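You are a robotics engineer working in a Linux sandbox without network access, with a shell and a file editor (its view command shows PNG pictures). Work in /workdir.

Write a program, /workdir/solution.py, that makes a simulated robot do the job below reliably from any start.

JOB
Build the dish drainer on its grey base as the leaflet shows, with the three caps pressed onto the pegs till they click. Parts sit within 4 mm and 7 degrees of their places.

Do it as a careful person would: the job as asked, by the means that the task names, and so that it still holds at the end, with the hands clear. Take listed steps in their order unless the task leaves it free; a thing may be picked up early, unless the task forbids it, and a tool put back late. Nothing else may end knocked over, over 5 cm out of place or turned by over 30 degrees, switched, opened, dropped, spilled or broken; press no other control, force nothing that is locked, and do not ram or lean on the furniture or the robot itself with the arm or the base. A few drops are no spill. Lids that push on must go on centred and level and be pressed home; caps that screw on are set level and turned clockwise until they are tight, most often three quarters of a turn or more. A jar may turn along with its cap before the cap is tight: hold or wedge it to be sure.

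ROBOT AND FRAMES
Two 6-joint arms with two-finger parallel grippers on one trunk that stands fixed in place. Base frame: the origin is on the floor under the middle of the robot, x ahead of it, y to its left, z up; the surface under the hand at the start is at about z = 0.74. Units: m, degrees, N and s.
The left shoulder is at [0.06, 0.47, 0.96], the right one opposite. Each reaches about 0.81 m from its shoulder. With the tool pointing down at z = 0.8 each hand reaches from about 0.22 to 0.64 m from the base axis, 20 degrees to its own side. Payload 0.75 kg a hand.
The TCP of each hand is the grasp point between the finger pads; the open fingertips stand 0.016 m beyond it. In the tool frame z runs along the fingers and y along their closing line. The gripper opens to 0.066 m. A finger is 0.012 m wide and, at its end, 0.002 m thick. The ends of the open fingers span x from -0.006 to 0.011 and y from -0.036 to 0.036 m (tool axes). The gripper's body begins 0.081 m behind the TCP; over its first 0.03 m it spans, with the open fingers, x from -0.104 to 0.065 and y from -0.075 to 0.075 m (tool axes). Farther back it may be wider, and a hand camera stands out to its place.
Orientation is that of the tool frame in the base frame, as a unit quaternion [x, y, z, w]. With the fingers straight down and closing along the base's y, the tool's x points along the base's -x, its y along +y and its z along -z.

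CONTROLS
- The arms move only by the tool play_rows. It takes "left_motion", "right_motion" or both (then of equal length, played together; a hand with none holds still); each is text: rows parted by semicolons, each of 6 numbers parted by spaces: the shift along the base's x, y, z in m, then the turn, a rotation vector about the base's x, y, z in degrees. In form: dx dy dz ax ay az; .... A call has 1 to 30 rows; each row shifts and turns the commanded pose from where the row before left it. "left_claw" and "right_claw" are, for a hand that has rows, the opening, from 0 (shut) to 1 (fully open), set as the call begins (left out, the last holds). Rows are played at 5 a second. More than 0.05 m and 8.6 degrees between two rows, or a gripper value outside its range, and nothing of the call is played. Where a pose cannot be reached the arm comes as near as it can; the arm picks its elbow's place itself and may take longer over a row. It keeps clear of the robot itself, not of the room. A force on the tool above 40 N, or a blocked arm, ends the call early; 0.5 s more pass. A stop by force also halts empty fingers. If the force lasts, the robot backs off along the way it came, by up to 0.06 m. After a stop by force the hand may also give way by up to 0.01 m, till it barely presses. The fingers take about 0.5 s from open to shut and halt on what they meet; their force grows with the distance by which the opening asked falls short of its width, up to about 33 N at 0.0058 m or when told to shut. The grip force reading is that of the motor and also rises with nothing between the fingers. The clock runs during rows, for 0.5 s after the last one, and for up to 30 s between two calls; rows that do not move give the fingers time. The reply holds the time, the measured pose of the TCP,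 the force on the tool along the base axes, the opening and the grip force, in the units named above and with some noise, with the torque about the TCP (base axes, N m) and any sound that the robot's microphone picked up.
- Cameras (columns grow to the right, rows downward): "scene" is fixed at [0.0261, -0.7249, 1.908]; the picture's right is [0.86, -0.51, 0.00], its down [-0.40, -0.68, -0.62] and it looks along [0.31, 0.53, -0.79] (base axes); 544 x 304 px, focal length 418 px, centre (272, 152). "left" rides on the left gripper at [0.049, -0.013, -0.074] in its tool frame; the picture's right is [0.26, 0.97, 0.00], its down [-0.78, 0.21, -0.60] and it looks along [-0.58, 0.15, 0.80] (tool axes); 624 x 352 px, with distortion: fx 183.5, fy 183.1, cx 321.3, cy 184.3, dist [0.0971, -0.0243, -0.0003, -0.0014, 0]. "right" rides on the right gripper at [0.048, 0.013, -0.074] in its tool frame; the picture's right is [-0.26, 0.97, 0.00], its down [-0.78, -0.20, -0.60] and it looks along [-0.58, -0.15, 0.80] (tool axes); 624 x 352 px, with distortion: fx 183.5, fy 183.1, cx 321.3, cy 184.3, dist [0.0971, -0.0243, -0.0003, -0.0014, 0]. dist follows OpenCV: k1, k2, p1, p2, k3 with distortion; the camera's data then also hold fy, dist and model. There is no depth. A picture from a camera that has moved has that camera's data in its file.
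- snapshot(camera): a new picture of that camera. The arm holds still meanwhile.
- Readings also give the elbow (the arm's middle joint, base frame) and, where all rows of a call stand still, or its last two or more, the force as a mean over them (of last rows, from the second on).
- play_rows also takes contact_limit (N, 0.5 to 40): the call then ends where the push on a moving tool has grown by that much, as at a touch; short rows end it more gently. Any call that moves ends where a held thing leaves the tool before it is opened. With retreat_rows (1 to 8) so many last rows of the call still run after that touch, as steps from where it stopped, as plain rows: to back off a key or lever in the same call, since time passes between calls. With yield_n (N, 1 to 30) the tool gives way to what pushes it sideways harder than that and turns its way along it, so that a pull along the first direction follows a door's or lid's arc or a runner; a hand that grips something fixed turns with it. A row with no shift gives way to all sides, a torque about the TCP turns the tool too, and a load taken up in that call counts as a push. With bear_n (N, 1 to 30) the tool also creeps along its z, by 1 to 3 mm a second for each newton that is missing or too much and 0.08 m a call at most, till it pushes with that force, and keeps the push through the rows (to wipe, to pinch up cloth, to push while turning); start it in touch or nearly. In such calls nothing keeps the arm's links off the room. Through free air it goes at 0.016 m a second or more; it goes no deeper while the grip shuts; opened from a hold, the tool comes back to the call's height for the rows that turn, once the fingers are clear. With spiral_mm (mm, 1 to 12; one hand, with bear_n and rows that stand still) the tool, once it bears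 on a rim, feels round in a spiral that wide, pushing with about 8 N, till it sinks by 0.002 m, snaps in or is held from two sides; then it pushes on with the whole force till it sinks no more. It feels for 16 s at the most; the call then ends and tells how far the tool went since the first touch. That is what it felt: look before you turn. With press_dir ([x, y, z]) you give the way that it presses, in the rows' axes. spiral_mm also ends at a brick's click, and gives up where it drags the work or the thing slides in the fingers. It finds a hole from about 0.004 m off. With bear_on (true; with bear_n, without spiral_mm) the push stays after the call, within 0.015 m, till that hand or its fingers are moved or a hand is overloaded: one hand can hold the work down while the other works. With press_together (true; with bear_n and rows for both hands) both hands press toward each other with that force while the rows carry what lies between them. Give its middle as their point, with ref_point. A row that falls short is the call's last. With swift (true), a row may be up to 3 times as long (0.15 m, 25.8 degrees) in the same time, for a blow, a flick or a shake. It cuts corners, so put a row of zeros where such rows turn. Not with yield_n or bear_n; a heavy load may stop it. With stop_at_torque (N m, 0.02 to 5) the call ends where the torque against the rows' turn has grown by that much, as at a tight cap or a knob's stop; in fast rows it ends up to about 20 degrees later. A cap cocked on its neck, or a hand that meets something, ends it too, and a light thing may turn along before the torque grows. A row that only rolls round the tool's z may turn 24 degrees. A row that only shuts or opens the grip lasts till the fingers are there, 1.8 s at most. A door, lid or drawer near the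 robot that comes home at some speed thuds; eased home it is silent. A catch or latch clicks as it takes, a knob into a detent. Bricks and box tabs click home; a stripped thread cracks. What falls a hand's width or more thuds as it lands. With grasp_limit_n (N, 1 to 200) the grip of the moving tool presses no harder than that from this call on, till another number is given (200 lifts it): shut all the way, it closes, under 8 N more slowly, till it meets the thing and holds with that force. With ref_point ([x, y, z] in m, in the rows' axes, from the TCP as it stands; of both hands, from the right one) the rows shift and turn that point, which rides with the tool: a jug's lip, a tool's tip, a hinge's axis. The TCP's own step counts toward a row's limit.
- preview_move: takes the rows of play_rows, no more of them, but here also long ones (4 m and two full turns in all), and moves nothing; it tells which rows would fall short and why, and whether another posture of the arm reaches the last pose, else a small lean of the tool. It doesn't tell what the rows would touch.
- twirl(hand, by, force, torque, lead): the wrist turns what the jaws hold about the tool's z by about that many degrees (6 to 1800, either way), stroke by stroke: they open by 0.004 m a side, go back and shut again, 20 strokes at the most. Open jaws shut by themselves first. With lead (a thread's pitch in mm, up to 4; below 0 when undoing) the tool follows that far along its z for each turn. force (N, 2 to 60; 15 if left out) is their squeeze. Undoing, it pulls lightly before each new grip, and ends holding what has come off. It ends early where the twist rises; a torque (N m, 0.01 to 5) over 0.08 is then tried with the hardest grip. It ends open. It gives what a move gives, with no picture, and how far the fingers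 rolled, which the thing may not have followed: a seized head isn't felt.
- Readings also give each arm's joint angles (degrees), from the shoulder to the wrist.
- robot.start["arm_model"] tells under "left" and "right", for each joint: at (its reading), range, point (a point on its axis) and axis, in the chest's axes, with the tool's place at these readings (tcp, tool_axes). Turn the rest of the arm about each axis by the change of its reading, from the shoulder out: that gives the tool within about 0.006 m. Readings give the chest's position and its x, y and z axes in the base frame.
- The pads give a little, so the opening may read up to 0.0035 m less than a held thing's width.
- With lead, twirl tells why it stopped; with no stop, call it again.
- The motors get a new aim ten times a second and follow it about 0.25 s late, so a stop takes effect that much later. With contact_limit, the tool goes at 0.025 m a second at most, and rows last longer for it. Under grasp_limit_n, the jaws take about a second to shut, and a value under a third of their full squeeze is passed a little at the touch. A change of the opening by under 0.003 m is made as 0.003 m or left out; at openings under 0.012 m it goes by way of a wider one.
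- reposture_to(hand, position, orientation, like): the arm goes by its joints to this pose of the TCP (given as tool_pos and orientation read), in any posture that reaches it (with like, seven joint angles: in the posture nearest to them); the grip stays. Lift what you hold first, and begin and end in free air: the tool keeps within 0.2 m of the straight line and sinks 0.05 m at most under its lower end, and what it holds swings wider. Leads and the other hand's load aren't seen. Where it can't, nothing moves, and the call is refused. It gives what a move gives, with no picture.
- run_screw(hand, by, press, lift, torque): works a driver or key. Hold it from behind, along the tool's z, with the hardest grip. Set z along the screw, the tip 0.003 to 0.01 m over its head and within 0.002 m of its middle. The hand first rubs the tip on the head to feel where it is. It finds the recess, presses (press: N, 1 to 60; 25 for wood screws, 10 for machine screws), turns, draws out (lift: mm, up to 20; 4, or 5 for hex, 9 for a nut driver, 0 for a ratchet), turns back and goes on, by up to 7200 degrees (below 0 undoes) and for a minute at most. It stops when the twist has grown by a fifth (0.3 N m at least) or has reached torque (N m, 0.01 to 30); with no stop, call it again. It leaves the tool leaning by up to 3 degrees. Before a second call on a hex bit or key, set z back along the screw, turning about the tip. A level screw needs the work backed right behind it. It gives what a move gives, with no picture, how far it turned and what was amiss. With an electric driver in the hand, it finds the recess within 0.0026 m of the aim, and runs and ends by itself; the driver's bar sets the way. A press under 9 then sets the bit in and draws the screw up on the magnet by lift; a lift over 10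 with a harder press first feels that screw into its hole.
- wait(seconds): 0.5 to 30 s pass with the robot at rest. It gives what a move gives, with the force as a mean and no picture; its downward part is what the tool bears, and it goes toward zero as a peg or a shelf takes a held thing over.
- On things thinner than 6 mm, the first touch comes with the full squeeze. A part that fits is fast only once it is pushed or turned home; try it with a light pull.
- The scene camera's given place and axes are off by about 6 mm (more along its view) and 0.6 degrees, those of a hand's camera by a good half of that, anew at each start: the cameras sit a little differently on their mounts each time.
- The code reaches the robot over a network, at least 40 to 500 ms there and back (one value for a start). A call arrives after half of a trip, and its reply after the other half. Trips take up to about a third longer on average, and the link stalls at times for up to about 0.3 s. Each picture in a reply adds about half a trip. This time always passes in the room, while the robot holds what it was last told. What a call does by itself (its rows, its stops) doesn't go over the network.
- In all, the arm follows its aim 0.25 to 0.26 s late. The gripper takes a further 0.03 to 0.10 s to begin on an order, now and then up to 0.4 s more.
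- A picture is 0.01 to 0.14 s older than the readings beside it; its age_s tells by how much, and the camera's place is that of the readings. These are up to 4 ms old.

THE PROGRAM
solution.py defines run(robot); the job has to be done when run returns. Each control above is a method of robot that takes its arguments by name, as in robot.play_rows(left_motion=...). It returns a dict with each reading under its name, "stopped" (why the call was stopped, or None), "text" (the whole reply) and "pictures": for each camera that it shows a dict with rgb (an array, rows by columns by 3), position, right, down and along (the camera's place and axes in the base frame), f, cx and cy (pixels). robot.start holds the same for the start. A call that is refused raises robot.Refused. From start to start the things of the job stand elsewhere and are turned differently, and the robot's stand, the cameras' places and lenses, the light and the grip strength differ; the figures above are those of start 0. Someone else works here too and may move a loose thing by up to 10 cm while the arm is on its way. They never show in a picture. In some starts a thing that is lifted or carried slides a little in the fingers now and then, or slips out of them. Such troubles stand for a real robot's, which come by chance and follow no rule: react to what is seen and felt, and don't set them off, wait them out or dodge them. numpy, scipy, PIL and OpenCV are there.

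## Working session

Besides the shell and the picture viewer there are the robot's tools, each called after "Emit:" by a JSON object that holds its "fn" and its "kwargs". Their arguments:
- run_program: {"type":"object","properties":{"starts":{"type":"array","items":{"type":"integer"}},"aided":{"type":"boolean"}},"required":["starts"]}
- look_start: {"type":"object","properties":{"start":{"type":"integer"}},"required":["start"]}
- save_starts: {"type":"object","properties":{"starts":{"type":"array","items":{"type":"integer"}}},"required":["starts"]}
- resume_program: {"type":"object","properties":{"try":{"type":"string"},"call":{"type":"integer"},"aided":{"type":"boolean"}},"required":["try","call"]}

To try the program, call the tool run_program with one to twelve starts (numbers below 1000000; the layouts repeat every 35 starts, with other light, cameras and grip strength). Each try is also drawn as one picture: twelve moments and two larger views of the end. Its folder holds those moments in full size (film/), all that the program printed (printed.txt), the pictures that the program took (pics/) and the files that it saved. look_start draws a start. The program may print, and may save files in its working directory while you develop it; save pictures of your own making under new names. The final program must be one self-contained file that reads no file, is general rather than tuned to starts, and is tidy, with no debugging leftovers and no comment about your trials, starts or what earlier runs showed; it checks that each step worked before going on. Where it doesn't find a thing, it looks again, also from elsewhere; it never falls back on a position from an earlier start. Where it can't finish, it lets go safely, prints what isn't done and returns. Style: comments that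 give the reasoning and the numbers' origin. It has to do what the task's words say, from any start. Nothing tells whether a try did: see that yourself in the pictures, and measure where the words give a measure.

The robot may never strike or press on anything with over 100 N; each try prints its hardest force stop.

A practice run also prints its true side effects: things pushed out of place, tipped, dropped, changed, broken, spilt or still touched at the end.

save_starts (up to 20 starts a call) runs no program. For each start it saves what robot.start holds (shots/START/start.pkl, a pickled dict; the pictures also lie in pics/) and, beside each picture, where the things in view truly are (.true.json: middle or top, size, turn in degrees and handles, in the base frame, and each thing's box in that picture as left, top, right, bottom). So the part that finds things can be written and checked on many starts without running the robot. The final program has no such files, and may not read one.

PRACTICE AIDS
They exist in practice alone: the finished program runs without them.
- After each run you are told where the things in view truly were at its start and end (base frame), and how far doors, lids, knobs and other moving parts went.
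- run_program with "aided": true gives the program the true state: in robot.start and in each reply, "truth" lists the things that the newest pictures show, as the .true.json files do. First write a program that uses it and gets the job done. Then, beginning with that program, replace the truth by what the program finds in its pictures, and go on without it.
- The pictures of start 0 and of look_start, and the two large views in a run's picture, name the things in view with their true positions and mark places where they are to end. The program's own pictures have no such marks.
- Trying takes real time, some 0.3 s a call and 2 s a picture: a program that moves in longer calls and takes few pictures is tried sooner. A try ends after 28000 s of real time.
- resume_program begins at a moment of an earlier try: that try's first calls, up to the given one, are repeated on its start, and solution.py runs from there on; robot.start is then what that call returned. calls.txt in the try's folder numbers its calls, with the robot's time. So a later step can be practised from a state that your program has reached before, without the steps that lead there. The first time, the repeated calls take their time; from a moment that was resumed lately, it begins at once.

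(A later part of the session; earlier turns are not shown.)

```bash
cd /workdir; wc -l src/*.py dev/*.py; cat src/a_geom.py src/b_shapes.py src/c_picture.py
```

```text
   72 src/a_geom.py
  198 src/b_shapes.py
   85 src/c_picture.py
  183 src/d_fit.py
   58 src/e_kin.py
  290 src/f_world.py
  139 src/g_arm.py
    6 dev/build.py
   23 dev/e1.py
   20 dev/e2.py
   36 dev/harness.py
    3 dev/lay.py
   26 dev/replay.py
   84 dev/x.py
 1223 total
import itertools

import cv2
import numpy as np
from scipy import ndimage
from scipy.spatial import ConvexHull
from scipy.spatial.transform import Rotation

MM = 0.001
DEG = np.pi / 180
UP = np.array([0.0, 0.0, 1.0])
HANDS = ("left", "right")


# ----------------------------------------------------------------------------
# Poses are 4 x 4 matrices; a twist is (shift, rotation vector).
# ----------------------------------------------------------------------------
def pose(R=None, t=(0, 0, 0)):
    T = np.eye(4)
    if R is not None:
        T[:3, :3] = R
    T[:3, 3] = t
    return T


def shift(x=0.0, y=0.0, z=0.0):
    return pose(None, (x, y, z))


def rot(vector):
    return cv2.Rodrigues(np.asarray(vector, float))[0]


def rotvec(R):
    return Rotation.from_matrix(R[:3, :3]).as_rotvec()


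def flat(x, y, yaw, z=0.0):
    """A level pose."""
    return pose(rot([0, 0, yaw]), (x, y, z))


def yaw_of(T):
    return np.arctan2(T[1, 0], T[0, 0])


def inv(T):
    return pose(T[:3, :3].T, -T[:3, :3].T @ T[:3, 3])


def twist(xi):
    return pose(rot(xi[3:]), xi[:3])


def untwist(T):
    return np.r_[T[:3, 3], rotvec(T)]


def apply(T, points):
    return np.asarray(points, float) @ T[:3, :3].T + T[:3, 3]


def unit(v):
    return v / (np.linalg.norm(v, axis=-1, keepdims=True) + 1e-12)


def wrap(angle, period=2 * np.pi):
    return (angle + period / 2) % period - period / 2


def heading(angle):
    return np.array([np.cos(angle), np.sin(angle), 0.0])


# ----------------------------------------------------------------------------
# The parts. Each has its origin in the middle of its underside, z up and x
# along its length. The sizes were measured in close pictures of the parts.
# ----------------------------------------------------------------------------
TABLE, PINE, WALNUT, GREY, TEAL, STEEL, HOLE, RIDGE, WIRE = range(9)

DIM = dict(TRAY_L=325, TRAY_W=227.2, TRAY_H=19.8, TRAY_WALL=3, TRAY_FLOOR=6, TRAY_FOOT=0.5,
           POCKET_X=120, POCKET_W=25.1, POCKET_Y=102.7, POCKET_Y0=83, POCKET_H=14,
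           BEARER_L=200, BEARER_W=20, BEARER_H=26, BN_X=76, BN_W=23.4, BN_D=8,
           RAIL_L=300, RAIL_W=22, RAIL_H=28, RN_X=120, RN_W=20.8, RN_D=7,
           HOOP_PITCH=48, HOOP_HOLE=3.1, PEG_X0=-96, PEG_PITCH=60, PEG_HOLE=7.3, PIN_X=108, PIN_R=3.7, PIN_H=15,
           HOLDER_L=219.3, HOLDER_W=164.5, HOLDER_H=23.7, HOLDER_HOOP_Y=28, HOLDER_PEG_Y=-65, HOLDER_PITCH=44, HOLDER_PEG_PITCH=66,
           HOOP_SPAN=76, HOOP_H=91.5, WIRE_R=3.0, BEND_R=18, SLEEVE_R=6.4, SLEEVE_L=31,
           PEG_R=7, PEG_H=108, TIP_R=4.5, TIP_H=11.5, CAP_R=8.9, CAP_H=17.6, CAP_TOP=6.3, CAP_SIDE=14.5, CUP_R=27, CUP_H=88)


class Shape:
    """Solids that hide what lies behind them, and the edges that show in a picture."""

    def __init__(self):
        self.boxes, self.rods, self.balls, self.edges = [], [], [], []

    def line(self, a, b, kind=-1, spacing=2.5 * MM):
        a, b = np.array(a, float), np.array(b, float)
        n = max(2, int(np.linalg.norm(b - a) / spacing))
        s = (np.arange(n)[:, None] + 0.5) / n
        self.edges.append((a + s * (b - a), np.tile(unit(b - a), (n, 1)), kind, np.linalg.norm(b - a) / n))

    @staticmethod
    def circle(centre, radius, axis):
        """Points and tangents, counter-clockwise about the axis."""
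        n = max(16, int(2 * np.pi * radius / (2.5 * MM)))
        u = unit(np.cross(axis, [0.1, 1.0, 0.05]))
        v = np.cross(axis, u)
        a = np.arange(n)[:, None] * 2 * np.pi / n
        return centre + radius * (np.cos(a) * u + np.sin(a) * v), np.cos(a) * v - np.sin(a) * u

    def ring(self, centre, radius, kind=-1, axis=UP):
        P, D = self.circle(centre, radius, axis)
        self.edges.append((P, D, kind, 2 * np.pi * radius / len(P)))

    def rod(self, a, b, radius, material, ends=(True, True)):
        a, b = np.array(a, float), np.array(b, float)
        self.rods.append((a, b, radius, material))
        for end, wanted in zip((a, b), ends):
            if wanted:
                self.ring(end, radius, axis=unit(b - a))

    def bar(self, length, width, height, material, notches=(), notch_width=0.0, notch_z=(0.0, 0.0)):
        """A bar with notches cut across its top or its underside."""
        on_top = notch_z[0] > 0
        xs = [-length / 2] + [x + s * notch_width / 2 for x in notches for s in (-1, 1)] + [length / 2]
        cut, rim, back = (notch_z[0], height, 0.0) if on_top else (notch_z[1], 0.0, height)
        profile = [(-length / 2, back)]
        for i, (x0, x1) in enumerate(zip(xs, xs[1:])):
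            z = cut if i % 2 else rim
            profile += [(x0, z), (x1, z)]
            if i % 2 == 0:
                self.boxes.append(((x0, -width / 2, 0.0), (x1, width / 2, height), material))
        if notches:
            self.boxes.append(((xs[0], -width / 2, min(cut, back)), (xs[-1], width / 2, max(cut, back)), material))
        profile.append((length / 2, back))
        for (x0, z0), (x1, z1) in zip(profile, profile[1:] + profile[:1]):
            self.line((x0, -width / 2, z0), (x0, width / 2, z0))
            for y in (-width / 2, width / 2):
                self.line((x0, y, z0), (x1, y, z1))

    def done(self):
        self.P, self.D = (np.vstack([e[i] for e in self.edges]) for i in (0, 1))
        self.kind, self.step = (np.concatenate([np.full(len(e[0]), e[i]) for e in self.edges]) for i in (2, 3))
        self.group = np.concatenate([np.full(len(e[0]), i) for i, e in enumerate(self.edges)])
        corners = [np.array(c) for b in self.boxes for c in b[:2]]
        corners += [end + s * r[2] for r in self.rods for end in r[:2] for s in (-1, 1)]
        self.low, self.high = np.min(corners, 0), np.max(corners, 0)
        return self

    def contour(self, eye):
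        """Edge points with tangent, kind, spacing and the number of their edge. Rods add their two outlines,
        but wires their middle line: a wire mirrors its surroundings, and only both edges together tell it."""
        out = [(self.P, self.D, self.kind, self.step, self.group)]
        for i, (a, b, radius, material) in enumerate(self.rods):
            axis, length = unit(b - a), np.linalg.norm(b - a)
            away = (eye - a) - ((eye - a) @ axis) * axis
            c = radius / max(np.linalg.norm(away), 1e-9)
            if c < 0.95:
                n = max(2, int(length / (2.5 * MM)))
                middle = a + (np.arange(n)[:, None] + 0.5) / n * (b - a)
                across = np.sqrt(1 - c * c) * np.cross(axis, unit(away))
                sides = [unit(away)] if material == STEEL else [c * unit(away) + across, c * unit(away) - across]
                for k, side in enumerate(sides):
                    out.append((middle + radius * side, np.tile(axis, (n, 1)), np.full(n, WIRE if material == STEEL else -1),
                                np.full(n, length / n), np.full(n, len(self.edges) + 2 * i + k)))
        for i, (centre, radius) in enumerate(self.balls):
            P, D = self.circle(centre, radius, unit(eye - centre))
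            P, D = P[P[:, 2] < centre[2]], D[P[:, 2] < centre[2]]
            out.append((P, D, np.full(len(P), -1), np.full(len(P), 0.4 * radius), np.full(len(P), 900 + i)))
        return [np.concatenate(column) for column in zip(*out)]

    def cast(self, eye, rays, shrink=0.0):
        """Where each ray first meets the shape, in ray lengths, and the material there."""
        depth, material = np.full(len(rays), np.inf), np.zeros(len(rays), int)
        rays = np.where(np.abs(rays) < 1e-9, 1e-9, rays)
        near = np.flatnonzero(np.isfinite(_box_hit(eye, rays, self.low, self.high, inside=True)))
        if len(near):
            r = rays[near]
            hits = [_box_hit(eye, r, np.add(lo, shrink), np.subtract(hi, shrink)) for lo, hi, _ in self.boxes]
            hits += [_rod_hit(eye, r, a, b, radius, shrink) for a, b, radius, _ in self.rods]
            depth[near] = np.min(hits, 0)
            material[near] = np.array([solid[-1] for solid in self.boxes + self.rods])[np.argmin(hits, 0)]
        return depth, material


def _box_hit(eye, rays, low, high, inside=False):
    a, b = (low - eye) / rays, (high - eye) / rays
    enter, leave = np.minimum(a, b).max(1), np.maximum(a, b).min(1)
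    return np.where((enter <= leave) & ((leave if inside else enter) > 0), enter, np.inf)


def _rod_hit(eye, rays, a, b, radius, shrink):
    axis, length = unit(b - a), np.linalg.norm(b - a)
    along, e = rays @ axis + 1e-12, (eye - a) @ axis
    r, o = rays - along[:, None] * axis, eye - a - e * axis
    A, B = (r * r).sum(1) + 1e-15, r @ o
    disc = B * B - A * (o @ o - (radius - shrink) ** 2)
    root = np.sqrt(np.maximum(disc, 0))
    c0, c1 = (shrink - e) / along, (length - shrink - e) / along
    enter = np.maximum((-B - root) / A, np.minimum(c0, c1))
    leave = np.minimum((-B + root) / A, np.maximum(c0, c1))
    return np.where((disc > 0) & (enter <= leave) & (enter > 0), enter, np.inf)


def make_shapes(D):
    d = type("D", (), {k: v * MM for k, v in D.items()})
    S = {name: Shape() for name in ("tray", "bearer", "hoop rail", "peg rail", "holder", "hoop", "peg", "cap", "cup")}
    s = S["tray"]
    x, y = d.TRAY_L / 2, d.TRAY_W / 2
    s.boxes.append(((-x, -y, 0), (x, y, d.TRAY_FLOOR), GREY))
    for k in (-1, 1):
        xs, ys = sorted((k * x, k * (x - d.TRAY_WALL))), sorted((k * y, k * (y - d.TRAY_WALL)))
        s.boxes += [((xs[0], -y, 0), (xs[1], y, d.TRAY_H), GREY), ((-x, ys[0], 0), (x, ys[1], d.TRAY_H), GREY)]
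        for z, e in ((0, d.TRAY_FOOT), (d.TRAY_H, 0)):
            s.line((k * (x - e), -y + 0.015, z), (k * (x - e), y - 0.015, z))
            s.line((-x + 0.015, k * (y - e), z), (x - 0.015, k * (y - e), z))
        for m in (-1, 1):
            x0, x1 = k * d.POCKET_X - d.POCKET_W / 2, k * d.POCKET_X + d.POCKET_W / 2
            s.line((x0, m * d.POCKET_Y, d.POCKET_H), (x1, m * d.POCKET_Y, d.POCKET_H), RIDGE)
            for xx in (x0, x1):
                s.line((xx, m * d.POCKET_Y0, d.POCKET_H), (xx, m * d.POCKET_Y, d.POCKET_H), RIDGE)
    S["bearer"].bar(d.BEARER_L, d.BEARER_W, d.BEARER_H, PINE, (-d.BN_X, 0, d.BN_X), d.BN_W, (d.BEARER_H - d.BN_D, d.BEARER_H))
    for name in ("hoop rail", "peg rail"):
        S[name].bar(d.RAIL_L, d.RAIL_W, d.RAIL_H, PINE, (-d.RN_X, d.RN_X), d.RN_W, (0, d.RN_D))
    for i in range(-2, 3):
        S["hoop rail"].ring((i * d.HOOP_PITCH, 0, d.RAIL_H), d.HOOP_HOLE, HOLE)
    for i in range(3):
        S["peg rail"].ring((d.PEG_X0 + i * d.PEG_PITCH, 0, d.RAIL_H), d.PEG_HOLE, HOLE)
    S["peg rail"].rod((d.PIN_X, 0, d.RAIL_H), (d.PIN_X, 0, d.RAIL_H + d.PIN_H), d.PIN_R, STEEL, (False, True))
    S["holder"].bar(d.HOLDER_L, d.HOLDER_W, d.HOLDER_H, WALNUT)
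    s = S["hoop"]
    s.rod((-d.SLEEVE_L / 2, 0, d.HOOP_H), (d.SLEEVE_L / 2, 0, d.HOOP_H), d.SLEEVE_R, TEAL)
    for k in (-1, 1):
        x = k * d.HOOP_SPAN / 2
        bend = [(x - k * d.BEND_R * (1 - np.cos(a)), 0, d.HOOP_H - d.BEND_R * (1 - np.sin(a))) for a in np.linspace(0, np.pi / 2, 4)]
        s.rod((x, 0, d.WIRE_R), bend[0], d.WIRE_R, STEEL, (False, False))
        s.balls.append((np.array([x, 0, d.WIRE_R]), d.WIRE_R))
        for a, b in zip(bend, bend[1:] + [(k * d.SLEEVE_L / 2, 0, d.HOOP_H)]):
            s.rod(a, b, d.WIRE_R, STEEL, (False, False))
    S["peg"].rod((0, 0, 0), (0, 0, d.PEG_H - d.TIP_H), d.PEG_R, PINE)
    S["peg"].rod((0, 0, d.PEG_H - d.TIP_H), (0, 0, d.PEG_H), d.TIP_R, PINE, (False, True))
    S["cap"].rod((0, 0, 0), (0, 0, d.CAP_SIDE), d.CAP_R, TEAL)
    S["cap"].rod((0, 0, d.CAP_SIDE), (0, 0, d.CAP_H), d.CAP_TOP, TEAL, (False, True))
    S["cup"].rod((0, 0, 0), (0, 0, d.CUP_H), d.CUP_R, TEAL)
    return {name: shape.done() for name, shape in S.items()}


SHAPES = make_shapes(DIM)
WIRE_R = DIM['WIRE_R'] * MM



def hull(points):
    """The planes of a convex solid whose corners are given in mm."""
    return np.unique(ConvexHull(np.array(points) * MM).equations.round(6), axis=0)


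# The finger on the tool's +y side at an opening of zero: the blade, and the bulge and root behind it.
# Triangulated from how its edges move in the hand's picture as the gripper opens.
FINGER = [hull([(8.3, 0, 16.4), (-1.5, 0, 16.4), (8.3, 2, 16.4), (-1.5, 2, 16.4), (19, 5, -37), (19, 25, -37),
                (-27.5, 7, -58), (-27.5, 29, -58), (17, 7, -58), (17, 29, -58)]),
          hull([(x, y, z) for y in (6, 27) for x, z in ((19, -37), (24, -42), (26, -48), (25, -54), (21, -59), (16, -85),
                                                        (-27.5, -85), (-27.5, -58))])]
# The three straight edges near its tip that show against the background, with the finger on their left.
FINGER_EDGES = np.array([[(8.26, 0.09, 16.39), (-1.45, -0.04, 16.22)], [(15.64, 17.55, -20), (8.26, 2.04, 16.39)],
                         [(-1.45, -0.04, 16.22), (-16.09, 3.99, -25)]]) * MM
# The gripper's body as the task gives it, drawn on to the wrist, and the camera.
PALM = [hull(list(itertools.product((-104, 65), (-75, 75), (-81, -135))) + list(itertools.product((-35, 35), (-35, 35), (-230,)))),
        hull(list(itertools.product((36, 66), (-28, 28), (-64, -95))))]


# ----------------------------------------------------------------------------
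# Pictures
# ----------------------------------------------------------------------------
def soft(x, zero, one):
    """Rises from 0 at 'zero' to 1 at 'one'."""
    return np.clip((x - zero) / (one - zero), 0, 1)


class Picture:
    """A picture with its lens, and for each material a map of how much a pixel looks like it."""
    _rays = {}

    def __init__(self, data):
        self.rgb = np.asarray(data["rgb"], np.float32)
        self.height, self.width = self.rgb.shape[:2]
        self.focal = np.array([data["f"], data.get("fy", data["f"])])
        self.centre = np.array([data["cx"], data["cy"]])
        self.dist = np.array(data.get("dist", np.zeros(5)), float)
        axes = np.c_[data["right"], data["down"], data["along"]]
        self.given = pose(Rotation.from_matrix(axes).as_matrix(), data["position"])
        self.free = np.ones((self.height, self.width), bool)

    def project(self, X):
        """Pixels of points in the camera's frame, and which of them lie in the picture."""
        z = np.maximum(X[:, 2], 1e-4)
        x, y = X[:, 0] / z, X[:, 1] / z
        r2 = np.minimum(x * x + y * y, 4.0)     # the lens polynomial folds back beyond the corners
        k1, k2, p1, p2, k3 = self.dist
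        k = 1 + r2 * (k1 + r2 * (k2 + r2 * k3))
        uv = np.c_[x * k + 2 * p1 * x * y + p2 * (r2 + 2 * x * x), y * k + p1 * (r2 + 2 * y * y) + 2 * p2 * x * y]
        uv = uv * self.focal + self.centre
        inside = (X[:, 2] > 0.01) & (r2 < 3.3) & (uv > 2).all(1) & (uv < (self.width - 3, self.height - 3)).all(1)
        return uv, inside

    def rays(self, uv):
        """Directions in the camera's frame, with z = 1."""
        xy = target = (np.asarray(uv, float) - self.centre) / self.focal
        for _ in range(6):
            xy = xy + 0.9 * (target - (self.project(np.c_[xy, np.ones(len(xy))])[0] - self.centre) / self.focal)
        return np.c_[xy, np.ones(len(xy))]

    def coarse_rays(self):
        """The rays of every second pixel."""
        key = (self.width, self.height, *self.focal, *self.centre)
        if key not in self._rays:
            v, u = np.mgrid[0:self.height:2, 0:self.width:2]
            self._rays[key] = self.rays(np.c_[u.ravel(), v.ravel()] + 0.5).astype(np.float32)
        return self._rays[key]

    def full_size(self, coarse):
        coarse = coarse.reshape((self.height + 1) // 2, (self.width + 1) // 2)
        return cv2.resize(coarse.astype(np.uint8), (self.width, self.height), interpolation=cv2.INTER_NEAREST)

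    def hide(self, solids, margin):
        """Marks what convex solids cover. Each is given by its planes and the camera's pose in its frame."""
        rays = self.coarse_rays()
        hidden = np.zeros(len(rays), bool)
        for planes, camera in solids:
            height = (planes[:, :3] @ camera[:3, 3] + planes[:, 3]).astype(np.float32)
            rate = (planes[:, :3] @ camera[:3, :3]).astype(np.float32) @ rays.T
            t = -height[:, None] / np.where(np.abs(rate) < 1e-9, 1e-9, rate)
            hidden |= np.where(rate < 0, t, 0).max(0) < np.where(rate < 0, np.inf, t).min(0)
        disc = cv2.getStructuringElement(cv2.MORPH_ELLIPSE, (2 * margin + 1,) * 2)
        self.free &= cv2.dilate(self.full_size(hidden), disc) == 0

    def classify(self, on_table):
        """Colours are taken as logarithms against the bare table's, which removes light, shade and cast."""
        self.smooth = cv2.GaussianBlur(self.rgb, (0, 0), 0.6)
        log = np.log(self.smooth + 6)
        warm, green, light = log[..., 0] - log[..., 2], log[..., 1] - (log[..., 0] + log[..., 2]) / 2, log.mean(2)
        grey = self.free & (np.abs(warm - 0.1) < 0.25) & (np.abs(green - 0.02) < 0.06) & (self.smooth.max(2) < 250)
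        bare = grey & on_table
        if bare.sum() < 300:
            bare = grey if grey.sum() >= 300 else self.free
        bare = bare & (light >= np.percentile(light[bare], 30))
        self.white = np.array([np.median(c[bare]) for c in (warm, green, light)])
        warm, green, light = warm - self.white[0], green - self.white[1], light - self.white[2]
        brown = soft(warm, 0.15, 0.38)
        yellow = soft(green - 0.06 * warm, -0.01, 0.03)
        teal = soft(green - 0.5 * warm, 0.22, 0.42) * soft(-warm, 0.12, 0.3)
        self.like = {PINE: brown * yellow, TEAL: teal, WALNUT: brown * (1 - yellow),
                     GREY: soft(-light - 2.0 * np.minimum(warm, 0.2), 0.25, 0.6) * (1 - brown) * (1 - teal)}
        self.warm, self.green, self.light = warm, green, light
```

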